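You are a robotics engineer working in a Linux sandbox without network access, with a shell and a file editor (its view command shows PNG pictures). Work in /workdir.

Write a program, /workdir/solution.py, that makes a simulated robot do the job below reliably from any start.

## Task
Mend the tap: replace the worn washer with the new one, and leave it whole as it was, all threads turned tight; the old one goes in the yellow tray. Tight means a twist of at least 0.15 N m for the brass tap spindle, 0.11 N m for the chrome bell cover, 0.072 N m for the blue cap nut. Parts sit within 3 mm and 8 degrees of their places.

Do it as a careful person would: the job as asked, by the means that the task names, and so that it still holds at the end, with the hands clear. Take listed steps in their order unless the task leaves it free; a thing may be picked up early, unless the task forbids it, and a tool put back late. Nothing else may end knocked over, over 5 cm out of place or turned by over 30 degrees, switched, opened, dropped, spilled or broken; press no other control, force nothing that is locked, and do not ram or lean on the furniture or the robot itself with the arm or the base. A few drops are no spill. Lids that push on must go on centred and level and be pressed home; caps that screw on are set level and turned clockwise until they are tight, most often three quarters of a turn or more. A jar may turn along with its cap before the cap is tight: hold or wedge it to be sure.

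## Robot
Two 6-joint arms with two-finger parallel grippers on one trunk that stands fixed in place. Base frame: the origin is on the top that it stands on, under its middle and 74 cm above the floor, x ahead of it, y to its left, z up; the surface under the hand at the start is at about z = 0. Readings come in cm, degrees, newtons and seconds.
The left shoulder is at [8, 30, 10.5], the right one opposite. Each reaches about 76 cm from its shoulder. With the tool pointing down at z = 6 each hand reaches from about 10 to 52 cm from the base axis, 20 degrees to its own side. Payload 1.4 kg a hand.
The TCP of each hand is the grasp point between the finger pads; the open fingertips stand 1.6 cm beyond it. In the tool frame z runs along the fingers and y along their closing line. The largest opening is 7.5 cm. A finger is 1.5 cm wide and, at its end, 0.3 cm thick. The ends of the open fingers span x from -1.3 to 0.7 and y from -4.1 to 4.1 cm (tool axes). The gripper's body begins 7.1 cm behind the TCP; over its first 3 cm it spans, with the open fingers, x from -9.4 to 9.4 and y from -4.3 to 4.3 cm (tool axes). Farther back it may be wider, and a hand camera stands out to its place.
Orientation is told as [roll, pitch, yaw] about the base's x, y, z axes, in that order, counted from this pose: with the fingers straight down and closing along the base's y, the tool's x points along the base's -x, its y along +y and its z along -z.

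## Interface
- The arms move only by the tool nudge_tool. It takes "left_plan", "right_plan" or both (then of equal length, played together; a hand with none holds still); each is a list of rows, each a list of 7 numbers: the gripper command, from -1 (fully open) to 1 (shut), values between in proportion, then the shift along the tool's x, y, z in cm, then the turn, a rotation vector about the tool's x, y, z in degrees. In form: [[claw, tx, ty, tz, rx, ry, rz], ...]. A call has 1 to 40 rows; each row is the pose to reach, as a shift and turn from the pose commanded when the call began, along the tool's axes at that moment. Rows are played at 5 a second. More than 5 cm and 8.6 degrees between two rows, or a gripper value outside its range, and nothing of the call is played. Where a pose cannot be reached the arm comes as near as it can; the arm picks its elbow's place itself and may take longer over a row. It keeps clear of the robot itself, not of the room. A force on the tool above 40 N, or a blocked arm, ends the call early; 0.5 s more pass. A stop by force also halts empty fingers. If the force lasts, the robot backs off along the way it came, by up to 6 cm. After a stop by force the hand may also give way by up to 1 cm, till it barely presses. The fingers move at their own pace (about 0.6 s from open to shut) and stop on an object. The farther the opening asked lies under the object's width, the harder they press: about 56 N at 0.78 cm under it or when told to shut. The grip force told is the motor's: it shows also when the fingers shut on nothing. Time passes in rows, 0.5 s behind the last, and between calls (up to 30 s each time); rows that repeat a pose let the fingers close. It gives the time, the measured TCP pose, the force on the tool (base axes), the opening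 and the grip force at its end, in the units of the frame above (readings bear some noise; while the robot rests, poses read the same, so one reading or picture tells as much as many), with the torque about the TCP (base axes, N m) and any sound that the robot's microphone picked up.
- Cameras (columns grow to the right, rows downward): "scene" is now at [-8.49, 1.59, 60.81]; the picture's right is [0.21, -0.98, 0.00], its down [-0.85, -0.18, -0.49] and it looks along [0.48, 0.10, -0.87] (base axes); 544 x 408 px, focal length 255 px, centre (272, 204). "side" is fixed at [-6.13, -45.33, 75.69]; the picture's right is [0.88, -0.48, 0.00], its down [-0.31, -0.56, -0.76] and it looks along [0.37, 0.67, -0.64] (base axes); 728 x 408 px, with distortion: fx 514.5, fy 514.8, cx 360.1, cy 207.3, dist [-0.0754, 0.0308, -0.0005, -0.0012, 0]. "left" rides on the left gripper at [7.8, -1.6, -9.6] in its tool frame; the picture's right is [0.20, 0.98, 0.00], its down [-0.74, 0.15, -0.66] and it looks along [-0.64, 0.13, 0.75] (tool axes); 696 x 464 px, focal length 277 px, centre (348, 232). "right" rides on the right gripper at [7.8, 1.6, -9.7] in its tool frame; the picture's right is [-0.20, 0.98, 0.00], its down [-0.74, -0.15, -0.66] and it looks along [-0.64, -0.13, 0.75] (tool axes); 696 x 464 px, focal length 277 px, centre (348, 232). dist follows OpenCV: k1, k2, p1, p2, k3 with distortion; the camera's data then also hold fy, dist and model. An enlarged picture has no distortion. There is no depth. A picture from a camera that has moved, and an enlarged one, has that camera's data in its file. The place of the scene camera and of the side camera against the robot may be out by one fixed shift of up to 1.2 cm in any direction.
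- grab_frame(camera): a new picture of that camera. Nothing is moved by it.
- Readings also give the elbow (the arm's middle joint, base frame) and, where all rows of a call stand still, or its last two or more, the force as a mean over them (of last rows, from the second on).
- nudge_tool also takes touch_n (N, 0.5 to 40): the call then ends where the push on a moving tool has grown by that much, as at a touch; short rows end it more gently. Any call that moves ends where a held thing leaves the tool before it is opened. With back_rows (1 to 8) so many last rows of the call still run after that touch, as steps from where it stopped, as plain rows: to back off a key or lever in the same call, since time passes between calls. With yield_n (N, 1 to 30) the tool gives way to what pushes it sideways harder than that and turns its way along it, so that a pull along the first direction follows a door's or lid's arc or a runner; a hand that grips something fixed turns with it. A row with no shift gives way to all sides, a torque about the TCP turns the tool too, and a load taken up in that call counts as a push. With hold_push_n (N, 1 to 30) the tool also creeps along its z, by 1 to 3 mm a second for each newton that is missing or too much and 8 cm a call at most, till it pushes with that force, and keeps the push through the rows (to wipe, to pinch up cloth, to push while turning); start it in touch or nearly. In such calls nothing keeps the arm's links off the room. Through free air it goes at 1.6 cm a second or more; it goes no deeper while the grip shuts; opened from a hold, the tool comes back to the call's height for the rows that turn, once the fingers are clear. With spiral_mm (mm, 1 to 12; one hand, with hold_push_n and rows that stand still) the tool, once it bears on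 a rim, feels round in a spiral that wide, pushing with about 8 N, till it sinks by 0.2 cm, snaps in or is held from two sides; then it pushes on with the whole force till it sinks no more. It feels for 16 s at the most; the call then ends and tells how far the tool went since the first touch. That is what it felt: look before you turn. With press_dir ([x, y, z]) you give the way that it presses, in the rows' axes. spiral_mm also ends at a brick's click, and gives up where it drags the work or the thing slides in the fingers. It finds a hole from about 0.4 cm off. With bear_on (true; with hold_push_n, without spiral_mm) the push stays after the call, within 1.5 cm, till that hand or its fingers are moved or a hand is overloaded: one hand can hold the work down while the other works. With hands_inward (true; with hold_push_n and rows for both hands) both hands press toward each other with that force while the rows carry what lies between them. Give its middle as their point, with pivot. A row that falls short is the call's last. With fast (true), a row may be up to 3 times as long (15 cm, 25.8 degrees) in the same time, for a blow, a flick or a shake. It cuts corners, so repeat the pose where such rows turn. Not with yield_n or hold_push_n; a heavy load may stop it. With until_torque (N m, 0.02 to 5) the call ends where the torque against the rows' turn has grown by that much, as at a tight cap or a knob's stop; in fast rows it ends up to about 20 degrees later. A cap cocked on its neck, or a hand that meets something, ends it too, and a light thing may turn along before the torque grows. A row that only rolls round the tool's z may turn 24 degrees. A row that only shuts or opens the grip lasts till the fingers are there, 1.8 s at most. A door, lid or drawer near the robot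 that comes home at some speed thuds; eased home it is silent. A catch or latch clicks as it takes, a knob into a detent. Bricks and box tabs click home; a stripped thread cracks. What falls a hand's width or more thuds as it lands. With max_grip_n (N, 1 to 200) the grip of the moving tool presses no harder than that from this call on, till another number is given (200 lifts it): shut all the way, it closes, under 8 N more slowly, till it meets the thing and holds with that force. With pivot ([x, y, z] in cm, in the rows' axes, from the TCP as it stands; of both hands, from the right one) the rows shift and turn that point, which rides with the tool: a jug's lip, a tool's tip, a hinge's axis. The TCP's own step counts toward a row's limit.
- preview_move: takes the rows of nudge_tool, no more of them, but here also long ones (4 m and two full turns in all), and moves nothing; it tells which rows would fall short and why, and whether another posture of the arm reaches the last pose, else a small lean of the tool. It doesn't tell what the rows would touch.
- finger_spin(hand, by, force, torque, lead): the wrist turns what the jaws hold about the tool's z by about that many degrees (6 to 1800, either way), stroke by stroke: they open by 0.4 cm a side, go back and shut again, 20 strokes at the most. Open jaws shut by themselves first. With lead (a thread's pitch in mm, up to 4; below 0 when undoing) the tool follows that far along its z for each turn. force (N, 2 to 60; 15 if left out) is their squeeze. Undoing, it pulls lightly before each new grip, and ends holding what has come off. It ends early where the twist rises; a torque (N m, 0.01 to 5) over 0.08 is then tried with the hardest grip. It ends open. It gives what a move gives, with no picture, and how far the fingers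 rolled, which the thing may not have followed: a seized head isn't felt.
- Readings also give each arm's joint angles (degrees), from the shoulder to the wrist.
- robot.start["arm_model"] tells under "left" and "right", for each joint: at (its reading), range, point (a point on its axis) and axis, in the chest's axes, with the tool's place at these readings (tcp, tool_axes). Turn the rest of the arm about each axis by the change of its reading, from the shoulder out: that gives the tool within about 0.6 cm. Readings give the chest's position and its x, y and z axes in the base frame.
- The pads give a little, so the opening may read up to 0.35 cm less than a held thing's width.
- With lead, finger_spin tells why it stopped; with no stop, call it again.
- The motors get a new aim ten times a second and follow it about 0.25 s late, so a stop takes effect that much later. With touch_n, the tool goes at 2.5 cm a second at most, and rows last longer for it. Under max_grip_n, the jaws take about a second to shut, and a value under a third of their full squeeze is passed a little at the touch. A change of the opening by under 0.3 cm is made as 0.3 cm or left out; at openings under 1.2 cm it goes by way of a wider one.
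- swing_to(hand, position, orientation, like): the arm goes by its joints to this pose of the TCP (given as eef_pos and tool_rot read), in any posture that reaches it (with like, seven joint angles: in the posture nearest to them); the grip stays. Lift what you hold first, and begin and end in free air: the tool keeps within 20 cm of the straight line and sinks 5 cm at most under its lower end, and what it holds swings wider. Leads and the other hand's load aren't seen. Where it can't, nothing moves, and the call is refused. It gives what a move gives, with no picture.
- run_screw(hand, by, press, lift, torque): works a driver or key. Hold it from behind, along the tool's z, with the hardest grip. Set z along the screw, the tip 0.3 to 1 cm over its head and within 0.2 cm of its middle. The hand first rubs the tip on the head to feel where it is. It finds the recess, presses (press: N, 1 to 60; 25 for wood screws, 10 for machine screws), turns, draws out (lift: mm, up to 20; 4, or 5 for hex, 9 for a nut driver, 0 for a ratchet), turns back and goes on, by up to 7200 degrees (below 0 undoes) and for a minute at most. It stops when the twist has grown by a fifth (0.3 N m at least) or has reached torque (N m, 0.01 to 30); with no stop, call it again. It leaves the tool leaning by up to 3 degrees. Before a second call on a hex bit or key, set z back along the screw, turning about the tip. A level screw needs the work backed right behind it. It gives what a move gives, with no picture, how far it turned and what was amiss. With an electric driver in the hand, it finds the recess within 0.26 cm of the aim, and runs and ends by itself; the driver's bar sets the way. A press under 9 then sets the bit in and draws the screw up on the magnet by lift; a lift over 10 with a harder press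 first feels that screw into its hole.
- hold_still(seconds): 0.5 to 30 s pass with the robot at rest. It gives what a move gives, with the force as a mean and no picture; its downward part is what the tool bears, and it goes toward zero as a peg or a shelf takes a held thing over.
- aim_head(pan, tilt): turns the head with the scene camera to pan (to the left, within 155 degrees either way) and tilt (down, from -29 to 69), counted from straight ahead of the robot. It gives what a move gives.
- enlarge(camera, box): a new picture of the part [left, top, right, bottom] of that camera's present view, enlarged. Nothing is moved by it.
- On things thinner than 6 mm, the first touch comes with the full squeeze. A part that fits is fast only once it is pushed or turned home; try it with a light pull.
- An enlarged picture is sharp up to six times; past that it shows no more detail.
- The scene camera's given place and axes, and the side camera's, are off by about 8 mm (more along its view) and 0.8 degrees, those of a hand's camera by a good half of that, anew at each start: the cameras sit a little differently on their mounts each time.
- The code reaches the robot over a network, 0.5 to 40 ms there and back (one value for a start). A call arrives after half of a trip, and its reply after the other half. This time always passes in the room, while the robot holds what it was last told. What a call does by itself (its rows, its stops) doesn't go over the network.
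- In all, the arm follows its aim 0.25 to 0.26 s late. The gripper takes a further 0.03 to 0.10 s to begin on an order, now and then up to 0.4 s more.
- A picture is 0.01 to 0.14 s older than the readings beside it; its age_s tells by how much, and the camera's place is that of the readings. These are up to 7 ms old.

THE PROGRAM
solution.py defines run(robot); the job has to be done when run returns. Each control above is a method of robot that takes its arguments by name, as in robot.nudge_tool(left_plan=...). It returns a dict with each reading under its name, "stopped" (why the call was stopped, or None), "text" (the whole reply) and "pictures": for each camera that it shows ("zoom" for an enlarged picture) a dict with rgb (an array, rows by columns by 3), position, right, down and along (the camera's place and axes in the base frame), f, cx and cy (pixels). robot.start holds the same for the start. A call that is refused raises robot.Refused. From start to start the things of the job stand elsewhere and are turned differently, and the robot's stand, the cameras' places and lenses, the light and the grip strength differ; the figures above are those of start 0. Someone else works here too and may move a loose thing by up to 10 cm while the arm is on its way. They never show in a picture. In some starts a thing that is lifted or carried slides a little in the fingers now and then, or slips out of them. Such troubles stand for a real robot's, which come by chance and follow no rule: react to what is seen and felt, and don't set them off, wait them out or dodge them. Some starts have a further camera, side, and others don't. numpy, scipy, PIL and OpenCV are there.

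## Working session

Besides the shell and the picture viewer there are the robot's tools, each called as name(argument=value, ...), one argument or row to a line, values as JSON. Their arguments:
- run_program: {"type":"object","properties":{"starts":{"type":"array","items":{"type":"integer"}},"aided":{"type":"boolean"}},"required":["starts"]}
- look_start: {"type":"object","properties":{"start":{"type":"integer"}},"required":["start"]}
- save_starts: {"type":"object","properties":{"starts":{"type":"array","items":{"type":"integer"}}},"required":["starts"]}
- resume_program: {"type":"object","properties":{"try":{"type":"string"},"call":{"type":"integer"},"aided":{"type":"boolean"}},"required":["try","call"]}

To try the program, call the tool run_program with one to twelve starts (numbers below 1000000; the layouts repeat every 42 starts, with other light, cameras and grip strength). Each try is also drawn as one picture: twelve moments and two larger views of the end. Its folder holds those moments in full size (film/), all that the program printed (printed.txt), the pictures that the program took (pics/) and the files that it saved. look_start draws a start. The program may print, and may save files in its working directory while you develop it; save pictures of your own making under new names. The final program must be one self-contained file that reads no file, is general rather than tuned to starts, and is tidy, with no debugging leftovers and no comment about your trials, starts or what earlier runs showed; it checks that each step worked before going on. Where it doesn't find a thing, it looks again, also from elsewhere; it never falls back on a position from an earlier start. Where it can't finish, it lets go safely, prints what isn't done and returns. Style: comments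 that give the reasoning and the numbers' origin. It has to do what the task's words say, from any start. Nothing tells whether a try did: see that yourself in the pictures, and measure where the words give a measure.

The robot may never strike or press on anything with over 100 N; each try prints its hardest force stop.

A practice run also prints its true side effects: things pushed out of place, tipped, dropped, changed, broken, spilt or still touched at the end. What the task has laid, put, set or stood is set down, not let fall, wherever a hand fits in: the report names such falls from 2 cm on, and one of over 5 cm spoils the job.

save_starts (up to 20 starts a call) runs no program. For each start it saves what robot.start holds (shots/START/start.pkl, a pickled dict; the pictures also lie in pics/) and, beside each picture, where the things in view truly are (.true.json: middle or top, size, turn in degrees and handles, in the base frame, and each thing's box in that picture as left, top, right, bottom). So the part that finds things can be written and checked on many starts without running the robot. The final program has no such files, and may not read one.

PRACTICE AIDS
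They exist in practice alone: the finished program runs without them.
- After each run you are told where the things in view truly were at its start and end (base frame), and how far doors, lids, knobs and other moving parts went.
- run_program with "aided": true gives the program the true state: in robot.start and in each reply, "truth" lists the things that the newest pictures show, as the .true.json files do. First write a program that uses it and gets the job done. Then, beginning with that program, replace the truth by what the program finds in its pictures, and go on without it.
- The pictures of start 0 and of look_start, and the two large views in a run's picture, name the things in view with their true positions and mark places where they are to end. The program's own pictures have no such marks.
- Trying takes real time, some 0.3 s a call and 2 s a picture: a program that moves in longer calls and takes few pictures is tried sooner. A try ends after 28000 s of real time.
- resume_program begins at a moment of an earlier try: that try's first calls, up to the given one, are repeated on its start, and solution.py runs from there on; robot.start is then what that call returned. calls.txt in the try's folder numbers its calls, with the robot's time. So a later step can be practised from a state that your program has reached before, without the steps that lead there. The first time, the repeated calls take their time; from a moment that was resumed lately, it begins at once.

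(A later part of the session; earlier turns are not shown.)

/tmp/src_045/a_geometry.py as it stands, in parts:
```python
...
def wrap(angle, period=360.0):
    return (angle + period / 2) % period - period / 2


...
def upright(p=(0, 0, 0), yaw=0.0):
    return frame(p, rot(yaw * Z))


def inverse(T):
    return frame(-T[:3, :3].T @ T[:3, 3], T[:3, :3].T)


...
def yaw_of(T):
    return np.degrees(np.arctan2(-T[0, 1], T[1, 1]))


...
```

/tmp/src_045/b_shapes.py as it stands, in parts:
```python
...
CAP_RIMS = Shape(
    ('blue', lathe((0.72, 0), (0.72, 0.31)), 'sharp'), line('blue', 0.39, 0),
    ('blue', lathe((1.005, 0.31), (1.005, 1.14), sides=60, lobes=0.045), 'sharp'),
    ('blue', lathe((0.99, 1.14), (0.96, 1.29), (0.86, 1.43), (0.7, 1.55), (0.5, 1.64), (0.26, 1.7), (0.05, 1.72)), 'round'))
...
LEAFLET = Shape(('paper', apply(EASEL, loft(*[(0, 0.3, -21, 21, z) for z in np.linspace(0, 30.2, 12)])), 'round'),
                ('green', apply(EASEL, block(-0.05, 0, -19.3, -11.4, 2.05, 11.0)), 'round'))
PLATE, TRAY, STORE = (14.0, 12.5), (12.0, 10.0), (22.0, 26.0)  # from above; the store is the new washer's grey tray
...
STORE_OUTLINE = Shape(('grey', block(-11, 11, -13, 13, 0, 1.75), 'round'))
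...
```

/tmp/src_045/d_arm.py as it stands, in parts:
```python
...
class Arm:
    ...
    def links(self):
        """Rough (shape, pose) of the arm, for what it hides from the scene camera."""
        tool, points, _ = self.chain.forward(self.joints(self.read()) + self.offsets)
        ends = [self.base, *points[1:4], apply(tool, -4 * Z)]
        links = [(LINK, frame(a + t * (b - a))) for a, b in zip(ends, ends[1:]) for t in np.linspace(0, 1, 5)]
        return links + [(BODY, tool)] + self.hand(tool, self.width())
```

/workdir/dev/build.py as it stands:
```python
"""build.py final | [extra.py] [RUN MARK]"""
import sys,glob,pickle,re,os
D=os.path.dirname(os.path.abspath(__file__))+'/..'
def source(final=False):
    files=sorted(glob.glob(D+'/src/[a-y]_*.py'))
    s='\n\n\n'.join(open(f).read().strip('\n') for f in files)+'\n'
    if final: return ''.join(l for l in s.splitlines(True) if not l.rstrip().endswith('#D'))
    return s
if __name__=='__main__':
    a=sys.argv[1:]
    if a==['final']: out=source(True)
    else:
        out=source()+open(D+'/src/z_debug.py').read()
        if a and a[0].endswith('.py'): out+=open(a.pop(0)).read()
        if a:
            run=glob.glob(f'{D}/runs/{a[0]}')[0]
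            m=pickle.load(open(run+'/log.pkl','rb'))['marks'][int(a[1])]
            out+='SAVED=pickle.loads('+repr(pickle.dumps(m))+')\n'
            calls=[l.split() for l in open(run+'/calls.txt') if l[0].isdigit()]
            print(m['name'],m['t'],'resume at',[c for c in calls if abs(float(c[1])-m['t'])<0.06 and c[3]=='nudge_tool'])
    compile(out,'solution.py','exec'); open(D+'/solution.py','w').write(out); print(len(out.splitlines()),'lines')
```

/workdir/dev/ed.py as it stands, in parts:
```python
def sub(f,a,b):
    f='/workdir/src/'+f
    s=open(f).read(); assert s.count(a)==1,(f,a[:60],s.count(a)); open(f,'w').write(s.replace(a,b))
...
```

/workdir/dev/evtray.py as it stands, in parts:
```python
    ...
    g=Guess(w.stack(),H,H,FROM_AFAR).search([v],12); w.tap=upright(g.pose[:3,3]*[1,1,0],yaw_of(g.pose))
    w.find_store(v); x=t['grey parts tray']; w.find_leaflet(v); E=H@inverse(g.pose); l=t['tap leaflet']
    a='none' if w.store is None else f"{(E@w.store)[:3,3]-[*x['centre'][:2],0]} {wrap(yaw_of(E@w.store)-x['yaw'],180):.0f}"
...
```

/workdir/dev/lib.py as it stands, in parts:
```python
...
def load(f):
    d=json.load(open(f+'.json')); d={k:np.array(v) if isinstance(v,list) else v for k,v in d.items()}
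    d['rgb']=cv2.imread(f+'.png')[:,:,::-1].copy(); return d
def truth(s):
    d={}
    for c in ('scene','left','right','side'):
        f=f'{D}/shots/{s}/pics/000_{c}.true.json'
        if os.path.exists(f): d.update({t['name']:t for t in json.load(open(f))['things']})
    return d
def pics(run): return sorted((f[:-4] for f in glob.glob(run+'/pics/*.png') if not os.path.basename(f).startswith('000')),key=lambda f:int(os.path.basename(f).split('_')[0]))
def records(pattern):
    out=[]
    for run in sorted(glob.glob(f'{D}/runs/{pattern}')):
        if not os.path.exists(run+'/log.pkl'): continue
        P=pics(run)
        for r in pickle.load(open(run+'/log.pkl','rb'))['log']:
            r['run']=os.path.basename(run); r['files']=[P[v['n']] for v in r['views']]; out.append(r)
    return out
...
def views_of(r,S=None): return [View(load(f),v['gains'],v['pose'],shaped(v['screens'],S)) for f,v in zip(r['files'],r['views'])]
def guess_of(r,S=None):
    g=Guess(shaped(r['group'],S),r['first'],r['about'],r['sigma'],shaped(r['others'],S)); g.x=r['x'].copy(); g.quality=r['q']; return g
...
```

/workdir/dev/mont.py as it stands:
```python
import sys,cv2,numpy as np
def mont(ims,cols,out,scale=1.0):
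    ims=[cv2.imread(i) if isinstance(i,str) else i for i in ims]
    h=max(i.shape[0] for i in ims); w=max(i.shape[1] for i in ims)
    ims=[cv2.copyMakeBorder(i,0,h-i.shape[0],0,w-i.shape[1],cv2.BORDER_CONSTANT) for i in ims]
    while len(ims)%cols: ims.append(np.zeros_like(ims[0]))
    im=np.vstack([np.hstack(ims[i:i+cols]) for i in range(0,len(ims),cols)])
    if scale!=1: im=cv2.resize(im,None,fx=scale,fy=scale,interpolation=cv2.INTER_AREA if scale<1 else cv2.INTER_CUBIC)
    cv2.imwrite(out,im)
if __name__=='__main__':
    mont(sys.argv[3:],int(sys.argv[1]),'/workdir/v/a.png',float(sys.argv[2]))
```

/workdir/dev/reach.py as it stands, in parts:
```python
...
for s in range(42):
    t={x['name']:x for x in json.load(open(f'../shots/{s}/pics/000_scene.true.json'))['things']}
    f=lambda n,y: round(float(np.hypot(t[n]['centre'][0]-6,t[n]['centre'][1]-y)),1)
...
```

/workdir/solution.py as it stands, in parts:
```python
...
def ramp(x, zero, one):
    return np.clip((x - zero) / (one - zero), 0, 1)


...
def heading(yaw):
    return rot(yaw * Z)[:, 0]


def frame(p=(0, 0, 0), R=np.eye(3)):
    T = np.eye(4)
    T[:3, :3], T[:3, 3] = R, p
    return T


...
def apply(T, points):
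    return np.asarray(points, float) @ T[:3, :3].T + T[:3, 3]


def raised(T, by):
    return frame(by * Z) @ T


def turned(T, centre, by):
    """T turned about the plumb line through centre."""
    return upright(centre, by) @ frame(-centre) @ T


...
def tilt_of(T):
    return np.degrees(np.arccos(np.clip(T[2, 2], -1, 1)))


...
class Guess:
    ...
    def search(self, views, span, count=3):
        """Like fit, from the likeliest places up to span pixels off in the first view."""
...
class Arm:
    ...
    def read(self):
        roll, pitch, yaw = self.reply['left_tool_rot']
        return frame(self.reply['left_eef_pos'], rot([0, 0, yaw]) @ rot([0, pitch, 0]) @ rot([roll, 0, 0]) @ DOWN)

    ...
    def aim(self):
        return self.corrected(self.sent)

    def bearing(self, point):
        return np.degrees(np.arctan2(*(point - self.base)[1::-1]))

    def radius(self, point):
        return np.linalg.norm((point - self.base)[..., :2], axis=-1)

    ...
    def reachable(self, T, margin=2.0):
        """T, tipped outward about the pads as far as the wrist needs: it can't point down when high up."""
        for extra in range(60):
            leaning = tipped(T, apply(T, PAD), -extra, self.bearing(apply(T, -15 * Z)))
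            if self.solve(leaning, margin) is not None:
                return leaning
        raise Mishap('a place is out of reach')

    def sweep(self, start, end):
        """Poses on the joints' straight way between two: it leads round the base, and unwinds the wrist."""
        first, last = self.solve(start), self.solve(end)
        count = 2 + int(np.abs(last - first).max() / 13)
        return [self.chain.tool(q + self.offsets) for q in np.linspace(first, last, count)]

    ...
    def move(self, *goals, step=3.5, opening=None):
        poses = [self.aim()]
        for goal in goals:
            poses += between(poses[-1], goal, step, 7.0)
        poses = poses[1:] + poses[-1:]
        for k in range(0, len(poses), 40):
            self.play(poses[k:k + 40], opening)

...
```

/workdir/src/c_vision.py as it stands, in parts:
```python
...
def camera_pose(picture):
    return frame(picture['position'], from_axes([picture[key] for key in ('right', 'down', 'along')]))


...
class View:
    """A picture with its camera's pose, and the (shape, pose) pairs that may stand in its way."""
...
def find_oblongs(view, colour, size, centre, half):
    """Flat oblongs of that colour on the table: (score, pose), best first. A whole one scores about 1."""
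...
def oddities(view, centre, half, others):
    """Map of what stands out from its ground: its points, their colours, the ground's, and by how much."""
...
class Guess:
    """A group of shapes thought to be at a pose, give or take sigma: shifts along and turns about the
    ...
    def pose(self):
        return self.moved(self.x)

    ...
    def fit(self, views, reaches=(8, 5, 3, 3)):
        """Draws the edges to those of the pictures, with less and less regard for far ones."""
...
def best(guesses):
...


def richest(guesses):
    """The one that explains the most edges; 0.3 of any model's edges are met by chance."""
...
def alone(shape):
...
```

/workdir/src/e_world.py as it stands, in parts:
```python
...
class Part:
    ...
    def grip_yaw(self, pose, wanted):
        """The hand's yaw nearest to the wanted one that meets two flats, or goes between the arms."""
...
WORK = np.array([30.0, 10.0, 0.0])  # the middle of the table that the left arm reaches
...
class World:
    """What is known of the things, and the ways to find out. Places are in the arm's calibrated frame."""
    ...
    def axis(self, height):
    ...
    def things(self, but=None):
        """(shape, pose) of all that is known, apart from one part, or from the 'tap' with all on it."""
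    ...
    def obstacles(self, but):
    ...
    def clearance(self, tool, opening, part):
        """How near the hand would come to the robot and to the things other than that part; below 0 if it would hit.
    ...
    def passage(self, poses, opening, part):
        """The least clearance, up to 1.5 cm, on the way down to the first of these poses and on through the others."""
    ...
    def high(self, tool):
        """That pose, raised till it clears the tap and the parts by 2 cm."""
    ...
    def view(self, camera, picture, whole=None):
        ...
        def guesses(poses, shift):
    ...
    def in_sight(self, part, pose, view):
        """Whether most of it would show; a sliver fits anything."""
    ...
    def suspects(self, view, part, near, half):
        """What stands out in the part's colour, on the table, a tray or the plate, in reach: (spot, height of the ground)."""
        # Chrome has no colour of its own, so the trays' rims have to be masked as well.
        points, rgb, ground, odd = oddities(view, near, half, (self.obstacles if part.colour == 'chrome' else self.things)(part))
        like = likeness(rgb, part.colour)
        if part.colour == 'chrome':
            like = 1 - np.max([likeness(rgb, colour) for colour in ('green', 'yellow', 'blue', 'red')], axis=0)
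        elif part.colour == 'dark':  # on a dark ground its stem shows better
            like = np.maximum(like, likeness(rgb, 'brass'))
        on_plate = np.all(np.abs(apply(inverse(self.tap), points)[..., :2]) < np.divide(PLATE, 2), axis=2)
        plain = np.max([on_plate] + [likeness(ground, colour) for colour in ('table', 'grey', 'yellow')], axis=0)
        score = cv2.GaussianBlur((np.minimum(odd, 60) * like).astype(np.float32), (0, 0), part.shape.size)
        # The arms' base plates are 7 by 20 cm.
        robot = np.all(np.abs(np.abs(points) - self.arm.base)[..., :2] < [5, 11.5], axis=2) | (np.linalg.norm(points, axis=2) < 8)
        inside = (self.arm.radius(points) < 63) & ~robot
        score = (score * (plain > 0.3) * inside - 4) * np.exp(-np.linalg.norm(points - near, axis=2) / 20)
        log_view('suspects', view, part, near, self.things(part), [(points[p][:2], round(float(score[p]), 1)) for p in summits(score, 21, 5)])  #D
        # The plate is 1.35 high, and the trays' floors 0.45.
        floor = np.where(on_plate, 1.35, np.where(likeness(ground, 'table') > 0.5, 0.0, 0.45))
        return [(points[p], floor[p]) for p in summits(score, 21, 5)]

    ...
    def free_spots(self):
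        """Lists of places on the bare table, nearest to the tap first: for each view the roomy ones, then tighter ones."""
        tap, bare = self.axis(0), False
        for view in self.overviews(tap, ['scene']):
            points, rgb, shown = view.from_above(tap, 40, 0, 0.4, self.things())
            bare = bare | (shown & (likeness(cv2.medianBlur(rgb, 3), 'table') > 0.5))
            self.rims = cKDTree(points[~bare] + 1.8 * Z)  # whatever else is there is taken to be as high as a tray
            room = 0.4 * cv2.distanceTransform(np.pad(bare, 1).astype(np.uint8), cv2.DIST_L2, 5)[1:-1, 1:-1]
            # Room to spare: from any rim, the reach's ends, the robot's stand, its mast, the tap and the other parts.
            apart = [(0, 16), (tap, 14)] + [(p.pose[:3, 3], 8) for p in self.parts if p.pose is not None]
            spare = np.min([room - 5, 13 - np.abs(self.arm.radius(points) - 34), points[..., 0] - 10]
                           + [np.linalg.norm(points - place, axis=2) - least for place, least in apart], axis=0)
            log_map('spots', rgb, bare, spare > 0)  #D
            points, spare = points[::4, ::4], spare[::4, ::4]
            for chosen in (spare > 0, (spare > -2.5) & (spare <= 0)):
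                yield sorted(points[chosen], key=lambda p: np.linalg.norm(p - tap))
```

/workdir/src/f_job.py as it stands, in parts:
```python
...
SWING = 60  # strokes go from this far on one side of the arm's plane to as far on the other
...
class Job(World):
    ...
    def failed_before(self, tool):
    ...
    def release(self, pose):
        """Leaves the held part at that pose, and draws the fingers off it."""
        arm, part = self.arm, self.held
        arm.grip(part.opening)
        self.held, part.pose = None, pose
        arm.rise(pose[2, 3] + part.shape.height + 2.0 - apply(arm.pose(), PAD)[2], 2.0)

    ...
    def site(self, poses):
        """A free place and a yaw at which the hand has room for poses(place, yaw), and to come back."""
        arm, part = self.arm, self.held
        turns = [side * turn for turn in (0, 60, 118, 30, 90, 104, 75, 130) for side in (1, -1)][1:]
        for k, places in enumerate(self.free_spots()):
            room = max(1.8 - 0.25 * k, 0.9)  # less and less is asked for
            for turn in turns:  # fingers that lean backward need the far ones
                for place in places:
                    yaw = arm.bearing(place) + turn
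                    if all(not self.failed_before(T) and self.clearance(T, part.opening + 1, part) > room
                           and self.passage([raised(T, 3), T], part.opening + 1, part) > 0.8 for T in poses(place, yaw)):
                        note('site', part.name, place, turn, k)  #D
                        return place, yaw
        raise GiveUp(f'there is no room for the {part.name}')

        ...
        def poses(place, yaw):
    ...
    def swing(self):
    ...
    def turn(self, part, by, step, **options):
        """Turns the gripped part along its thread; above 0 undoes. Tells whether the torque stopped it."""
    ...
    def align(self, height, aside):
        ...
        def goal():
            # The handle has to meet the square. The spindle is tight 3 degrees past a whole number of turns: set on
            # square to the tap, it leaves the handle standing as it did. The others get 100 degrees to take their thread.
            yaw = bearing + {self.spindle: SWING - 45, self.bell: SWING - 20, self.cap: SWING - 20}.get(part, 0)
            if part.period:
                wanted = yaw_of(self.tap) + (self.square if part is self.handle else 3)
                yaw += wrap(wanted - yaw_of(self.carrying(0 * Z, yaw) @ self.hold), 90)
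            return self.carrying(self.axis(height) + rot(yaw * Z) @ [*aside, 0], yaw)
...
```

```bash
cd /workdir; ls runs | tr '\n' ' ' | cut -c1-2500; echo; ls runs/045_start85/pics | head -50 | tr '\n' ' '; cat src/z_debug.py
```

```text
004_start5 005_start7 006_start7 007_start7 008_start7 009_start7 010_start7 011_start7 012_start1 012_start11 012_start13 012_start16 012_start26 012_start34 012_start4 012_start9 013_start11 013_start13 013_start4 013_start9 014_start4 015_start4 016_start4 017_start4 018_start4 019_start4 020_start4 021_start4 022_start4 023_start4 024_start13 024_start16 024_start26 024_start34 025_start13 025_start29 025_start4 025_start9 026_start13 026_start29 026_start4 026_start9 027_start4 028_start4 029_start10 029_start11 029_start13 029_start17 029_start27 029_start29 029_start34 029_start9 030_start0 030_start2 030_start3 030_start6 031_start3 032_start3 033_start0 033_start2 033_start3 033_start6 034_start0 034_start2 034_start3 034_start6 035_start108 035_start50 035_start54 035_start60 036_start43 036_start47 036_start49 036_start52 036_start54 036_start56 036_start57 036_start59 036_start61 036_start62 036_start63 036_start64 037_start65 037_start67 037_start68 037_start70 038_start55 038_start58 038_start72 038_start73 038_start74 038_start75 038_start77 038_start78 039_start72 040_start72 041_start72 042_start79 042_start80 042_start81 042_start82 042_start83 042_start84 042_start86 042_start88 043_start79 044_start80 045_start85 045_start87 045_start89 045_start90 045_start91 045_start92 045_start93 045_start94 046_start79 

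000_left.json 000_left.png 000_right.json 000_right.png 000_scene.json 000_scene.png 000_side.json 000_side.png 001_scene.json 001_scene.png 002_zoom.json 002_zoom.png 003_zoom.json 003_zoom.png 004_scene.json 004_scene.png 008_left.json 008_left.png 009_zoom.json 009_zoom.png 012_left.json 012_left.png 014_left.json 014_left.png 017_left.json 017_left.png 018_scene.json 018_scene.png 019_zoom.json 019_zoom.png 020_zoom.json 020_zoom.png 021_scene.json 021_scene.png 022_zoom.json 022_zoom.png 023_scene.json 023_scene.png 024_zoom.json 024_zoom.png 025_scene.json 025_scene.png 026_zoom.json 026_zoom.png 027_zoom.json 027_zoom.png 029_left.json 029_left.png 030_zoom.json 030_zoom.png 

import pickle, io, time, traceback
np.set_printoptions(precision=2, suppress=True, linewidth=220)
LOG, MARKS, NOW, COUNT, TRUTH, AXIS = [], [], [None], [0], {}, [None]
_FILE = open('out.txt', 'w')
SHAPES = dict(CAP_RIMS=CAP_RIMS, HOLDER=HOLDER, CAP=CAP, HANDLE=HANDLE, BELL=BELL, SPINDLE=SPINDLE, SQUARE=SQUARE, NEW=NEW, WORN=WORN, F0=FINGERS[0], F1=FINGERS[1], PALM=PALM, ROOTS=ROOTS, LINK=LINK, BODY=BODY, STORE_OUTLINE=STORE_OUTLINE, LEAFLET=LEAFLET)
NAMES = {id(s): n for n, s in SHAPES.items()}
LONG = {'cap nut': 'blue cap nut', 'handle': 'chrome cross handle', 'bell cover': 'chrome bell cover', 'spindle': 'brass tap spindle', 'worn washer': 'worn washer', 'new washer': 'new washer'}
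def now(): return NOW[0].arm.reply['time_s'] if NOW[0] else 0.0
def note(*a):
    line = ' '.join(str(x) for x in [f"{now():6.1f}", *[round(float(x), 2) if isinstance(x, (float, np.floating)) else x for x in a]])
    _FILE.write(line.replace('\n', ' ') + '\n'); _FILE.flush()
_MOVES = open('moves.txt', 'w')
def trace(arm, order, n):
    r = arm.reply; tail = r['text'][r['text'].find('left_elbow'):].split(']', 1)[-1].replace('\n', ' ')
    if 'short' in r['text']: note('SHORT', tail[:400])
    T = arm.pose()
    _MOVES.write(f"{r['time_s']} n{n} pad {apply(T, PAD)} yaw {yaw_of(T):.0f} gap {gap(arm.read(), order)} F {r['left_contact_force']} w {arm.width()} q {r['left_joint angles']} {tail[:300]}\n"); _MOVES.flush()
def named(group): return [(NAMES[id(s)], T) for s, T in group]
def log(tag, guess, views, part=None):
    note(tag, part.name if part else '', 'q', guess.quality, guess.x)
    LOG.append(dict(tag=tag, part=part.name if part else '', t=now(), views=[dict(n=v.picture.get('number'), pose=v.pose, gains=v.gains, screens=named(v.screens)) for v in views],
                    group=named(guess.group), first=guess.first, about=guess.about, sigma=guess.sigma, others=named(guess.others), x=guess.x, q=guess.quality))
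def log_view(tag, v, part, near, others, what):
    note(tag, part.name, v.camera, what)
    LOG.append(dict(tag=tag, part=part.name, t=now(), views=[dict(n=v.picture.get('number'), pose=v.pose, gains=v.gains, screens=named(v.screens))], near=near, others=named(others)))
def log_map(tag, rgb, a, b):
    im = np.clip(rgb, 0, 255).astype(np.uint8)[:, :, ::-1].copy(); im2 = im.copy(); im2[a == 0] //= 3; im2[b] = (0, 255, 0)
    cv2.imwrite(f'map_{tag}_{now():.0f}.png', np.hstack([im, im2]))
class Counted:
    def __init__(self, robot): self.r = robot; self.start = robot.start; self.Refused = robot.Refused; learn(robot.start)
    def __getattr__(self, name):
        def call(**k):
            reply = getattr(self.r, name)(**k); learn(reply)
            if name in ('grab_frame', 'enlarge'):
                for p in reply['pictures'].values(): p['number'] = COUNT[0]; COUNT[0] += 1
            if name == 'nudge_tool':
                if reply['stopped']: note('STOP', reply['stopped'][:120])
                for word in ('thud', 'crack', 'click'):
                    if word in reply['text']: note('SOUND', word, reply['time_s'])
            return reply
        return call
def learn(r):
    for t in r.get('truth', []): TRUTH[t['name']] = t
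    if AXIS[0] is None and 'blue cap nut' in TRUTH: AXIS[0] = apply(inverse(true_holder()), [*TRUTH['blue cap nut']['centre'][:2], 0])
def true_holder():
    t = TRUTH['tap in its holder']; return upright([*t['centre'][:2], 0], t['yaw'])
def check(job, part):
    t = TRUTH.get(LONG[part.name])
    if t is None or AXIS[0] is None: return
    mine = job.carried() if job.held is part else (part.pose if part.pose is not None else job.tap @ part.on_tap)
    rel = rot([0, 0, yaw_of(job.tap) - job.arm.bearing(mine[:3, 3])])
    a = rel @ apply(inverse(job.tap) @ mine, part.shape.middle); b = rel @ (apply(inverse(true_holder()), t['centre']) - AXIS[0])
    note('   CHECK', part.name, 'err', a - b, 'true', b, 'tilt', tilt_of(mine), t['tilt'], 'at', t['centre'], 'yaw', wrap(yaw_of(mine) - yaw_of(job.tap)), wrap(t['yaw'] - yaw_of(true_holder())))
class Pack(pickle.Pickler):
    def persistent_id(self, o): return NAMES.get(id(o)) if isinstance(o, Shape) else ('robot' if isinstance(o, Counted) else ('class:' + o.__name__ if isinstance(o, type) and o.__name__ in ('Job', 'Arm', 'Chain', 'Part', 'Mishap', 'TapMoved') else None))
    def reducer_override(self, o):
        if type(o).__name__ in ('Job', 'Arm', 'Chain', 'Part'):
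            return object.__new__, (type(o),), {k: v for k, v in vars(o).items() if k != 'reply'}
        return NotImplemented
STEP = [0]
def mark(job, name, error=None):
    if error is None: STEP[0] = [n for n, _, _ in job.steps()].index(name)
    note('MARK', len(MARKS), name, error or '')
    b = io.BytesIO(); Pack(b).dump((job, error))
    MARKS.append(dict(name=name, t=now(), step=STEP[0], state=b.getvalue(), axis=AXIS[0]))
    dump()
def dump(): pickle.dump(dict(log=LOG, marks=MARKS), open('log.pkl', 'wb'))
SAVED = None
_Job_init = Job.__init__
def _init(self, robot):
    if SAVED is None: _Job_init(self, robot)
    else: self.robot = robot
Job.__init__ = _init
_steps = Job.steps
Job.steps = lambda self: _steps(self) if hasattr(self, 'arm') else []
def debug_start(job, steps):
    if SAVED is not None:
        robot = job.robot
        u = pickle.Unpickler(io.BytesIO(SAVED['state']))
        u.persistent_load = lambda k: robot if k == 'robot' else globals()[k[6:]] if k.startswith('class:') else SHAPES[k]
        job, error = u.load(); job.arm.reply = robot.start; AXIS[0] = SAVED['axis']; NOW[0] = job
        steps = job.steps()[SAVED['step']:]
        if error is not None:
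            name, step, arguments = steps[0]; first = [error]
            def again(*a):
                if first: job.recover(first.pop())
                return step(*a)
            steps[0] = (name, again, arguments)
    NOW[0] = job
    return job, plan(job, steps)
def plan(job, steps): return steps
_run = run
def run(robot):
    t0 = time.process_time()
    try: _run(Counted(robot))
    except Exception:
        note('CRASH', traceback.format_exc()); print(traceback.format_exc()[-1500:])
    finally: note('cpu', time.process_time() - t0); dump()
```

```bash
cd /workdir/dev; cat > evtray2.py <<'EOF'
from lib import *
import re
for pat in ('045*','042*','036*','038*'):
  seen=set()
  for r in records(pat):
    if r['tag']!='scene' or r['run'] in seen or r['q']<0.6: continue
    seen.add(r['run']); s=int(r['run'].split('start')[1]); run=f"{D}/runs/{r['run']}"
    st=pickle.load(open(f'{D}/shots/{s%42}/start.pkl','rb')); t=truth(s%42)
    w=World(type('R',(),{'start':st}))
    g=guess_of(r); close=views_of(r)[0]
    P=pics(run); k=P.index(r['files'][0])
    while 'scene' not in os.path.basename(P[k]): k-=1
    w.tap=g.first; E=w.tap@inverse(g.pose)
    p=load(P[k]); later=View(p,close.gains,E@camera_pose(p),close.screens)
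    p=load(run+'/pics/000_scene'); first=View(p,close.gains,E@camera_pose(p),w.arm.links())
    h=t['tap in its holder']; c=t['blue cap nut']['centre']; H=upright([c[0],c[1],0],h['yaw']); x=t['grey parts tray']; B=H@inverse(w.tap)
    out=[]
    for views in ([first],[later],[first,later]):
        found=max((f for v in views for f in find_oblongs(v,'grey',STORE,WORK+[0,20,0],32)[:1]),key=lambda f:f[0],default=None)
        if found is None: out.append('none'); continue
        T=found[1]
        starts=[T@upright([a,b,0],turn) for a in (-2,2) for b in (-2,2) for turn in (0,90)]
        gg=richest(Guess(alone(STORE_OUTLINE),start,T,[3,3,.01,.01,.01,10],w.things()).fit(views,(12,8,5,3,3)) for start in starts)
        out.append(f"q{gg.quality:.2f} {np.linalg.norm((B@gg.pose)[:2,3]-x['centre'][:2]):.1f} {wrap(yaw_of(B@gg.pose)-x['yaw'],180):4.0f}")
    print(s,' | '.join(out),flush=True)
EOF
time python3 evtray2.py
```

```text
85 q0.97 0.3    0 | q0.92 3.0   89 | q0.95 0.3    0
87 q0.88 0.2    0 | q0.73 24.3  -58 | q0.87 0.3    1
89 q0.94 0.3   -0 | q0.50 19.2   39 | q0.95 0.3   -0
90 q0.70 1.2   -2 | q0.00 12.1   78 | q0.76 1.2   -2
91 q1.00 0.1   -1 | q0.36 9.1  -70 | q0.97 0.2   -1
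92 q0.91 0.2   -1 | q0.79 0.9   90 | q0.83 0.2   -1
93 q0.94 0.2   -1 | q0.67 17.0  -43 | q0.77 0.2   -1
94 q0.94 0.2   -1 | q0.53 18.3  -66 | q0.94 0.2   -1
79 q0.96 0.4    0 | q0.95 0.8   -2 | q0.86 0.3   -0
80 q1.00 0.3   -0 | q1.00 0.5   -1 | q0.98 0.3   -0
81 q0.92 0.0   -0 | q0.44 11.6    3 | q0.87 0.2   -1
82 q0.77 0.3   -0 | q0.71 4.2  -21 | q0.80 0.3    2
83 q0.81 1.6   -2 | q0.94 4.4   88 | q0.61 0.9   -1
84 q0.86 0.0    0 | q0.83 3.9  -89 | q0.82 1.2   -0
86 q1.00 0.3    0 | q0.45 5.1  -35 | q0.21 1.4  -33
88 q0.88 0.1    0 | q0.92 0.1    0 | q0.91 0.1    0
43 q0.33 1.2  -76 | q0.55 4.9  -81 | q0.63 8.5    0
47 q0.96 0.3   -0 | q0.68 2.3    1 | q0.88 0.3    0
49 q0.84 0.1   -1 | q0.71 2.4  -87 | q0.67 0.1   -1
52 q1.00 0.2   -1 | q0.53 21.3  -73 | q0.95 0.2   -1
54 q0.84 0.3   -1 | q0.53 23.0  -23 | q0.78 0.3    0
56 q0.80 0.4    2 | q0.86 0.6   -2 | q0.88 0.3    1
57 q0.94 0.1   -0 | q0.56 22.0  -47 | q0.79 0.3    0
59 q0.72 0.8   -2 | q0.57 3.5   89 | q0.68 0.4    0
61 q0.54 1.0   -6 | q0.41 3.3   67 | q0.94 0.1   -0
62 q0.86 0.6   -0 | q0.78 3.7   87 | q0.55 1.0   -5
63 q0.96 0.2    0 | q0.79 0.1   -1 | q0.87 0.2   -0
64 q0.52 1.6  -11 | q0.78 0.3   -1 | q0.52 1.6   -6
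55 q0.95 0.3   -0 | q0.38 12.4   43 | q0.86 0.3   -0
58 q1.00 0.2   -1 | q0.95 0.3   -0 | q0.97 0.2   -1
72 q1.00 0.4   -1 | q0.75 2.7  -90 | q0.95 0.2   -0
73 q0.65 1.9    0 | q0.78 2.2    1 | q0.73 0.5    5
74 q0.78 0.8   -1 | q0.66 0.7    0 | q0.68 0.5    2
75 q0.88 1.2   -0 | q0.71 21.8   43 | q0.57 0.5   -0
77 q0.89 0.1    0 | q0.88 0.4    0 | q0.91 0.1    1
78 q0.71 0.9   -1 | q0.96 0.2    1 | q0.86 0.8   -0
real	1m2.073s
user	1m1.362s
sys	0m0.562s
```

```bash
cd /workdir; python3 dev/build.py final; awk 'length>120 {print FILENAME": "FNR": "length}' src/[a-f]_*.py | head -40; python3 - <<'EOF'
import ast,re,collections
s=open('/workdir/solution.py').read(); t=ast.parse(s)
words=collections.Counter(re.findall(r'[A-Za-z_][A-Za-z_0-9]*',s))
for n in ast.walk(t):
    if isinstance(n,(ast.FunctionDef,ast.ClassDef)) and words[n.name]<2: print('unused def',n.name)
    if isinstance(n,ast.Name) and isinstance(n.ctx,ast.Store) and words[n.id]<2: print('unused name',n.id)
    if isinstance(n,ast.Attribute) and isinstance(n.ctx,ast.Store) and words[n.attr]<2: print('unused attr',n.attr)
for f in ast.walk(t):
    if isinstance(f,ast.FunctionDef):
        st={n.id for n in ast.walk(f) if isinstance(n,ast.Name) and isinstance(n.ctx,ast.Store)}|{a.arg for a in f.args.args}
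        ld={n.id for n in ast.walk(f) if isinstance(n,ast.Name) and isinstance(n.ctx,ast.Load)}
        if st-ld-{'_','self'}: print(f.name,st-ld-{'_','self'})
print([w for w in ('note','log','trace','check','mark','log_map','log_view','debug_start') if re.search(r'(?<![\w.])'+w+r'\(',s)])
EOF
```

```text
1809 lines
src/b_shapes.py: 143: 124
src/b_shapes.py: 148: 124
src/c_vision.py: 29: 127
src/c_vision.py: 31: 126
src/e_world.py: 39: 124
src/e_world.py: 173: 121
src/e_world.py: 342: 128
src/e_world.py: 371: 128
src/e_world.py: 385: 121
src/e_world.py: 399: 124
src/e_world.py: 420: 126
src/e_world.py: 422: 129
src/e_world.py: 432: 130
src/e_world.py: 435: 146
src/e_world.py: 463: 121
src/e_world.py: 468: 123
src/f_job.py: 85: 124
src/f_job.py: 126: 122
src/f_job.py: 149: 125
src/f_job.py: 190: 123
src/f_job.py: 219: 128
src/f_job.py: 238: 121
src/f_job.py: 335: 121
src/f_job.py: 477: 126
src/f_job.py: 478: 123
src/f_job.py: 512: 122
[]
```

```bash
cd /workdir; cat dev/ed.py; cp -r src /tmp/src_046; for f in src/[a-f]_*.py; do awk -v f=$f 'length>120 && !/#D$/ {print f":"FNR": "$0}' $f; done
```

```text
def sub(f,a,b):
    f='/workdir/src/'+f
    s=open(f).read(); assert s.count(a)==1,(f,a[:60],s.count(a)); open(f,'w').write(s.replace(a,b))
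def block(f,start,end,new):
    """replace from `start` up to (not including) `end`"""
    f='/workdir/src/'+f
    s=open(f).read(); assert s.count(start)==1,(f,start,s.count(start)); i=s.index(start); j=s.index(end,i+1) if end else len(s)
    open(f,'w').write(s[:i]+new+s[j:])
src/b_shapes.py:143:     ('blue', lathe((1.01, 0.25), (1.01, 1.08), (0.93, 1.23), (0.86, 1.38), (0.65, 1.52), (0.5, 1.63), (0.1, 1.8)), 'round'))
src/b_shapes.py:148:     ('blue', lathe((0.99, 1.14), (0.96, 1.29), (0.86, 1.43), (0.7, 1.55), (0.5, 1.64), (0.26, 1.7), (0.05, 1.72)), 'round'))
src/c_vision.py:29:         return ramp(np.abs(rg - 0.09), 0.1, 0.05) * ramp(np.abs(gb - 0.23), 0.14, 0.08) * ramp(np.abs(bright - 4.85), 0.6, 0.5)
src/c_vision.py:31:         return ramp(np.abs(rg - 0.05), 0.1, 0.06) * ramp(np.abs(gb - 0.08), 0.16, 0.1) * ramp(np.abs(bright - 4.7), 0.45, 0.3)
src/e_world.py:39:         tilts = [tilt + by for tilt in (0, *self.tilts) for by in ((-22, 22) if propped else (0,)) if 0 <= tilt + by <= 180]
src/e_world.py:173:         arm.move(*map(self.high, arm.sweep(self.high(arm.aim()), self.high(goal))), arm.reachable(goal), opening=opening)
src/e_world.py:342:             return best(g.fit(views, (12, 8, 5, 3, 3)) for g in guesses([turned(T, apply(T, middle), by) for by in turns], 0.6))
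src/e_world.py:371:                     guesses.append(Guess(alone(CAP_RIMS), T, upright(middle, yaw), sigma, others).fit([view], (12, 8, 5, 3, 3)))
src/e_world.py:385:                 if guess.quality > 0.65 and np.linalg.norm(guess.x[:2]) > 1.5 and self.in_sight(part, guess.pose, close):
src/e_world.py:399:             for rank, (spot, floor) in enumerate(self.suspects(view.whole if far else view, part, near, 55 if far else 30)):
src/e_world.py:420:         """What stands out in the part's colour, on the table, a tray or the plate, in reach: (spot, height of the ground)."""
src/e_world.py:422:         points, rgb, ground, odd = oddities(view, near, half, (self.obstacles if part.colour == 'chrome' else self.things)(part))
src/e_world.py:432:         robot = np.all(np.abs(np.abs(points) - self.arm.base)[..., :2] < [5, 11.5], axis=2) | (np.linalg.norm(points, axis=2) < 8)
src/e_world.py:463:         guess = best(Guess(alone(LEAFLET), T, T, [8, 8, 1, 0.7, 1, 5], self.things()).search([view], 40) for T in starts)
src/e_world.py:468:         """Lists of places on the bare table, nearest to the tap first: for each view the roomy ones, then tighter ones."""
src/f_job.py:85:         needs = [(self.axis(z), bearing + turn) for z, turn in ((low + 1.3, -64), (low + 1.3, 64), (high, -46), (high, 46))]
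src/f_job.py:126:         """Takes the part till it is held as the tap needs it. After a mishap it may have shifted, so it starts afresh."""
src/f_job.py:149:             if T is not None and tilt_of(T) < 4 and np.hypot(*T[:2, 3]) < 0.3 and T[2, 3] < max(part.seat, part.mouth) + 0.3:
src/f_job.py:190:             yaws = [part.grip_yaw(pose, self.arm.bearing(centre) + turn) for turn in sorted(range(-120, 121, 15), key=abs)]
src/f_job.py:219:                     room = min(room, self.passage([look, frame(heading(yaw)) @ look, raised(tool, 1.2 + sweep)], opening, part))
src/f_job.py:238:         free = [way for way in range(0, 360, 15) if min(room(by, way) for by in (1, 2, 3, 4)) > min(room(0, 0), 0) - 0.2]
src/f_job.py:335:                            and self.passage([raised(T, 3), T], part.opening + 1, part) > 0.8 for T in poses(place, yaw)):
src/f_job.py:477:             stopped = self.turn(part, -SWING - self.swing(), 20 if far else 7, until_torque=0.5 if far else part.tight + 0.08)
src/f_job.py:512:             # square to the tap, it leaves the handle standing as it did. The others get 100 degrees to take their thread.
```

```bash
cd /workdir/dev; cat > /tmp/tidy1.py <<'EOF'
import sys; sys.path.insert(0,'/workdir/dev')
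from ed import *
sub('b_shapes.py',"""(0.86, 1.38), (0.65, 1.52), (0.5, 1.63), (0.1, 1.8)), 'round'))""","""(0.86, 1.38), (0.65, 1.52), (0.5, 1.63),
                   (0.1, 1.8)), 'round'))""")
sub('b_shapes.py',"""(0.5, 1.64), (0.26, 1.7), (0.05, 1.72)), 'round'))""","""(0.5, 1.64), (0.26, 1.7),
                   (0.05, 1.72)), 'round'))""")
sub('c_vision.py',"""        return ramp(np.abs(rg - 0.09), 0.1, 0.05) * ramp(np.abs(gb - 0.23), 0.14, 0.08) * ramp(np.abs(bright - 4.85), 0.6, 0.5)""",
"""        return (ramp(np.abs(rg - 0.09), 0.1, 0.05) * ramp(np.abs(gb - 0.23), 0.14, 0.08)
                * ramp(np.abs(bright - 4.85), 0.6, 0.5))""")
sub('c_vision.py',"""        return ramp(np.abs(rg - 0.05), 0.1, 0.06) * ramp(np.abs(gb - 0.08), 0.16, 0.1) * ramp(np.abs(bright - 4.7), 0.45, 0.3)""",
"""        return (ramp(np.abs(rg - 0.05), 0.1, 0.06) * ramp(np.abs(gb - 0.08), 0.16, 0.1)
                * ramp(np.abs(bright - 4.7), 0.45, 0.3))""")
sub('e_world.py',"""        tilts = [tilt + by for tilt in (0, *self.tilts) for by in ((-22, 22) if propped else (0,)) if 0 <= tilt + by <= 180]""",
"""        tips = (-22, 22) if propped else (0,)
        tilts = [tilt + by for tilt in (0, *self.tilts) for by in tips if 0 <= tilt + by <= 180]""")
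sub('e_world.py',"""        arm.move(*map(self.high, arm.sweep(self.high(arm.aim()), self.high(goal))), arm.reachable(goal), opening=opening)""",
"""        across = arm.sweep(self.high(arm.aim()), self.high(goal))
        arm.move(*map(self.high, across), arm.reachable(goal), opening=opening)""")
sub('e_world.py',"""            return best(g.fit(views, (12, 8, 5, 3, 3)) for g in guesses([turned(T, apply(T, middle), by) for by in turns], 0.6))""",
"""            poses = [turned(T, apply(T, middle), by) for by in turns]
            return best(g.fit(views, (12, 8, 5, 3, 3)) for g in guesses(poses, 0.6))""")
sub('e_world.py',"""                    guesses.append(Guess(alone(CAP_RIMS), T, upright(middle, yaw), sigma, others).fit([view], (12, 8, 5, 3, 3)))
        guess = richest(guesses)""",
"""                    guesses.append(Guess(alone(CAP_RIMS), T, upright(middle, yaw), sigma, others))
        guess = richest(g.fit([view], (12, 8, 5, 3, 3)) for g in guesses)""")
sub('e_world.py',"""                if guess.quality > 0.65 and np.linalg.norm(guess.x[:2]) > 1.5 and self.in_sight(part, guess.pose, close):""",
"""                if guess.quality > 0.65 and np.hypot(*guess.x[:2]) > 1.5 and self.in_sight(part, guess.pose, close):""")
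sub('e_world.py',"""            for rank, (spot, floor) in enumerate(self.suspects(view.whole if far else view, part, near, 55 if far else 30)):""",
"""            suspects = self.suspects(view.whole, part, near, 55) if far else self.suspects(view, part, near, 30)
            for rank, (spot, floor) in enumerate(suspects):""")
sub('e_world.py','''"""What stands out in the part's colour, on the table, a tray or the plate, in reach: (spot, height of the ground)."""''',
'''"""What stands out in the part's colour in reach, on the table, a tray or the plate: (spot, ground's height)."""''')
sub('e_world.py',"""        points, rgb, ground, odd = oddities(view, near, half, (self.obstacles if part.colour == 'chrome' else self.things)(part))""",
"""        masks = self.obstacles(part) if part.colour == 'chrome' else self.things(part)
        points, rgb, ground, odd = oddities(view, near, half, masks)""")
sub('e_world.py',"""        robot = np.all(np.abs(np.abs(points) - self.arm.base)[..., :2] < [5, 11.5], axis=2) | (np.linalg.norm(points, axis=2) < 8)
        inside = (self.arm.radius(points) < 63) & ~robot""",
"""        bases = np.all(np.abs(np.abs(points) - self.arm.base)[..., :2] < [5, 11.5], axis=2)
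        inside = (self.arm.radius(points) < 63) & (np.linalg.norm(points, axis=2) >= 8) & ~bases""")
sub('e_world.py',"""        # The arms' base plates are 7 by 20 cm.""","""        # The robot is left out: the arms' base plates, 7 by 20 cm, and the foot of its mast.""")
sub('e_world.py',"""        guess = best(Guess(alone(LEAFLET), T, T, [8, 8, 1, 0.7, 1, 5], self.things()).search([view], 40) for T in starts)""",
"""        guess = best(Guess(alone(LEAFLET), T, T, [8, 8, 1, 0.7, 1, 5], self.things()).search([view], 40)
                     for T in starts)""")
sub('e_world.py','''"""Lists of places on the bare table, nearest to the tap first: for each view the roomy ones, then tighter ones."""''',
'''"""Lists of places on the bare table, nearest to the tap first: for each view roomy ones, then tight ones."""''')
sub('e_world.py',"""            apart = [(0, 16), (tap, 14)] + [(p.pose[:3, 3], 8) for p in self.parts if p.pose is not None]""",
"""            taken = [(0, 16), (tap, 14)] + [(p.pose[:3, 3], 8) for p in self.parts if p.pose is not None]""")
sub('e_world.py',"for place, least in apart]","for place, least in taken]")
sub('f_job.py',"""        needs = [(self.axis(z), bearing + turn) for z, turn in ((low + 1.3, -64), (low + 1.3, 64), (high, -46), (high, 46))]""",
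"""        needs = [(self.axis(z), bearing + side * turn) for z, turn in ((low + 1.3, 64), (high, 46)) for side in (-1, 1)]""")
sub('f_job.py','''"""Takes the part till it is held as the tap needs it. After a mishap it may have shifted, so it starts afresh."""''',
'''"""Takes the part till it is held as the tap needs it. One that is still held after a mishap is taken anew."""''')
sub('f_job.py',"""            if T is not None and tilt_of(T) < 4 and np.hypot(*T[:2, 3]) < 0.3 and T[2, 3] < max(part.seat, part.mouth) + 0.3:""",
"""            in_line = T is not None and tilt_of(T) < 4 and np.hypot(*T[:2, 3]) < 0.3
            if in_line and T[2, 3] < max(part.seat, part.mouth) + 0.3:""")
sub('f_job.py',"""            yaws = [part.grip_yaw(pose, self.arm.bearing(centre) + turn) for turn in sorted(range(-120, 121, 15), key=abs)]""",
"""            turns = sorted(range(-120, 121, 15), key=abs)
            yaws = [part.grip_yaw(pose, self.arm.bearing(centre) + turn) for turn in turns]""")
sub('f_job.py',"""                    room = min(room, self.passage([look, frame(heading(yaw)) @ look, raised(tool, 1.2 + sweep)], opening, part))""",
"""                    path = [look, frame(heading(yaw)) @ look, raised(tool, 1.2 + sweep)]
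                    room = min(room, self.passage(path, opening, part))""")
sub('f_job.py',"""        free = [way for way in range(0, 360, 15) if min(room(by, way) for by in (1, 2, 3, 4)) > min(room(0, 0), 0) - 0.2]""",
"""        least = min(room(0, 0), 0) - 0.2
        free = [way for way in range(0, 360, 15) if all(room(by, way) > least for by in (1, 2, 3, 4))]""")
sub('f_job.py',"""                    if all(not self.failed_before(T) and self.clearance(T, part.opening + 1, part) > room
                           and self.passage([raised(T, 3), T], part.opening + 1, part) > 0.8 for T in poses(place, yaw)):""",
"""                    if all(not self.failed_before(T) and self.clearance(T, opening, part) > room
                           and self.passage([raised(T, 3), T], opening, part) > 0.8 for T in poses(place, yaw)):""")
sub('f_job.py',"""        arm, part = self.arm, self.held
        turns = [side * turn""","""        arm, part, opening = self.arm, self.held, self.held.opening + 1
        turns = [side * turn""")
sub('f_job.py',"""            stopped = self.turn(part, -SWING - self.swing(), 20 if far else 7, until_torque=0.5 if far else part.tight + 0.08)""",
"""            step, torque = (20, 0.5) if far else (7, part.tight + 0.08)
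            stopped = self.turn(part, -SWING - self.swing(), step, until_torque=torque)""")
sub('f_job.py',"""            # The handle has to meet the square. The spindle is tight 3 degrees past a whole number of turns: set on
            # square to the tap, it leaves the handle standing as it did. The others get 100 degrees to take their thread.""",
"""            # The handle has to meet the square. The spindle is tight 3 degrees past a whole number of turns: set on
            # square to the tap, it leaves the handle standing as it did. The others get 100 degrees to take their
            # thread.""")
EOF
python3 /tmp/tidy1.py; cd ..; python3 dev/build.py final; awk 'length>120 {print FNR": "length}' solution.py; cp solution.py /tmp/final_047.py
```

```text
1825 lines
```

run_program(
  starts=[205,207,209,213],
  aided=false,
)

```text
start 205: the program ran to its end; ended at 923 s after 565 calls; force stops 0; side effects: none; picture: runs/047_start205/film.png
truly, at the start (base frame, cm): tap in its holder middle [40.3, 11.3, 3.6], turned -31.0 degrees; new washer middle [31.3, 37.6, 2.2], turned -88.0 degrees; chrome cross handle middle [40.4, 11.4, 12.7], turned -31.0 degrees; chrome bell cover middle [40.4, 11.4, 8.6], turned -31.0 degrees; blue cap nut middle [40.4, 11.4, 14.2], turned -31.0 degrees; canilla scrap top [38.5, -8.7, 0.4], turned -66.0 degrees; grey parts tray middle [38.1, 42.8, 0.9], turned -88.0 degrees; yellow tray middle [38.5, -8.7, 0.9], turned -66.0 degrees; tap leaflet middle [63.5, 14.5, 13.3], turned -90.0 degrees
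truly, at the end (base frame, cm): tap in its holder middle [40.3, 11.2, 3.6], turned -32.0 degrees; new washer middle [40.3, 11.4, 7.3], turned -133.0 degrees; chrome cross handle middle [40.4, 11.3, 12.7], turned -29.0 degrees; brass tap spindle middle [40.4, 11.3, 10.2], turned 61.0 degrees; chrome bell cover middle [40.4, 11.3, 8.6], turned 63.0 degrees; blue cap nut middle [40.4, 11.3, 14.2], turned 65.0 degrees; worn washer middle [37.9, -7.7, 2.1], turned -53.0 degrees; canilla scrap top [38.5, -8.7, 0.4], turned -66.0 degrees; grey parts tray middle [38.1, 42.8, 0.9], turned -88.0 degrees; yellow tray middle [38.5, -8.7, 0.9], turned -66.0 degrees; tap leaflet middle [63.5, 14.5, 13.3], turned -90.0 degrees
The tap is mended.

start 207: the program ran to its end; ended at 879 s after 521 calls; force stops 0; side effects: none; picture: runs/047_start207/film.png
truly, at the start (base frame, cm): tap in its holder middle [32.8, 7.2, 3.6], turned -114.0 degrees; new washer middle [45.3, 29.9, 2.2], turned -126.0 degrees; chrome cross handle middle [33.0, 7.2, 12.7], turned -114.0 degrees; brass tap spindle middle [33.0, 7.2, 10.2], turned -114.0 degrees; chrome bell cover middle [33.0, 7.2, 8.6], turned -114.0 degrees; blue cap nut middle [33.0, 7.2, 14.2], turned -114.0 degrees; canilla scrap top [19.3, -6.1, 0.4], turned -123.0 degrees; grey parts tray middle [53.9, 29.8, 0.9], turned -126.0 degrees; tap leaflet middle [55.1, -6.3, 13.3], turned -135.0 degrees; yellow tray middle [19.3, -6.1, 0.9], turned -123.0 degrees
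truly, at the end (base frame, cm): tap in its holder middle [32.8, 7.3, 3.6], turned -114.0 degrees; new washer middle [33.0, 7.2, 7.3], turned -159.0 degrees; chrome cross handle middle [32.9, 7.2, 12.7], turned -21.0 degrees; brass tap spindle middle [32.9, 7.2, 10.2], turned -21.0 degrees; chrome bell cover middle [32.9, 7.2, 8.6], turned -23.0 degrees; blue cap nut middle [32.9, 7.2, 14.2], turned -40.0 degrees; worn washer middle [19.1, -5.3, 2.1], turned -144.0 degrees; canilla scrap top [19.3, -6.1, 0.4], turned -123.0 degrees; grey parts tray middle [53.9, 29.8, 0.9], turned -126.0 degrees; tap leaflet middle [55.1, -6.3, 13.3], turned -135.0 degrees; yellow tray middle [19.3, -6.1, 0.9], turned -123.0 degrees
The tap is mended.

start 209: the program ran to its end; ended at 885 s after 534 calls; force stops 0; side effects: none; picture: runs/047_start209/film.png
truly, at the start (base frame, cm): tap in its holder middle [33.8, 16.5, 3.6], turned -42.0 degrees; new washer middle [31.5, 40.6, 2.2], turned -89.0 degrees; chrome cross handle middle [33.9, 16.6, 12.7], turned -42.0 degrees; brass tap spindle middle [33.9, 16.6, 10.2], turned -42.0 degrees; chrome bell cover middle [33.9, 16.6, 8.6], turned -42.0 degrees; blue cap nut middle [33.9, 16.6, 14.2], turned -42.0 degrees; canilla scrap top [35.4, -11.3, 0.4], turned -78.0 degrees; grey parts tray middle [38.4, 45.7, 0.9], turned -89.0 degrees; yellow tray middle [35.4, -11.3, 0.9], turned -78.0 degrees; tap leaflet middle [63.5, 19.5, 13.3], turned -90.0 degrees
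truly, at the end (base frame, cm): tap in its holder middle [33.8, 16.5, 3.6], turned -42.0 degrees; new washer middle [33.9, 16.6, 7.3], turned -139.0 degrees; chrome cross handle middle [33.8, 16.7, 12.7], turned -40.0 degrees; brass tap spindle middle [33.9, 16.6, 10.2], turned 50.0 degrees; chrome bell cover middle [33.9, 16.6, 8.6], turned 56.0 degrees; blue cap nut middle [33.9, 16.6, 14.2], turned 5.0 degrees; worn washer middle [35.0, -10.4, 2.1], turned -69.0 degrees; canilla scrap top [35.4, -11.3, 0.4], turned -78.0 degrees; grey parts tray middle [38.4, 45.7, 0.9], turned -89.0 degrees; yellow tray middle [35.4, -11.3, 0.9], turned -78.0 degrees; tap leaflet middle [63.5, 19.5, 13.3], turned -90.0 degrees
The tap is mended.

start 213: the program ran to its end; ended at 914 s after 546 calls; force stops 0; side effects: none; picture: runs/047_start213/film.png
truly, at the start (base frame, cm): tap in its holder middle [24.5, 9.0, 3.6], turned -104.0 degrees; new washer middle [25.8, 30.6, 2.2], turned -87.0 degrees; chrome cross handle middle [24.6, 8.9, 12.7], turned -104.0 degrees; chrome bell cover middle [24.6, 8.9, 8.6], turned -104.0 degrees; blue cap nut middle [24.6, 8.9, 14.2], turned -104.0 degrees; canilla scrap top [31.7, -14.4, 0.4], turned -68.0 degrees; grey parts tray middle [32.5, 36.0, 0.9], turned -87.0 degrees; yellow tray middle [31.7, -14.4, 0.9], turned -68.0 degrees; tap leaflet middle [57.6, 8.9, 13.3], turned -90.0 degrees
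truly, at the end (base frame, cm): tap in its holder middle [24.5, 9.0, 3.6], turned -104.0 degrees; new washer middle [24.7, 8.9, 7.3], turned 177.0 degrees; chrome cross handle middle [24.6, 8.9, 12.7], turned -104.0 degrees; brass tap spindle middle [24.6, 8.9, 10.2], turned -14.0 degrees; chrome bell cover middle [24.6, 8.9, 8.6], turned 18.0 degrees; blue cap nut middle [24.6, 8.9, 14.2], turned -22.0 degrees; worn washer middle [31.3, -13.1, 2.1], turned -115.0 degrees; canilla scrap top [31.7, -14.4, 0.4], turned -68.0 degrees; grey parts tray middle [32.5, 36.0, 0.9], turned -87.0 degrees; yellow tray middle [31.7, -14.4, 0.9], turned -68.0 degrees; tap leaflet middle [57.6, 8.9, 13.3], turned -90.0 degrees
The tap is mended.
```

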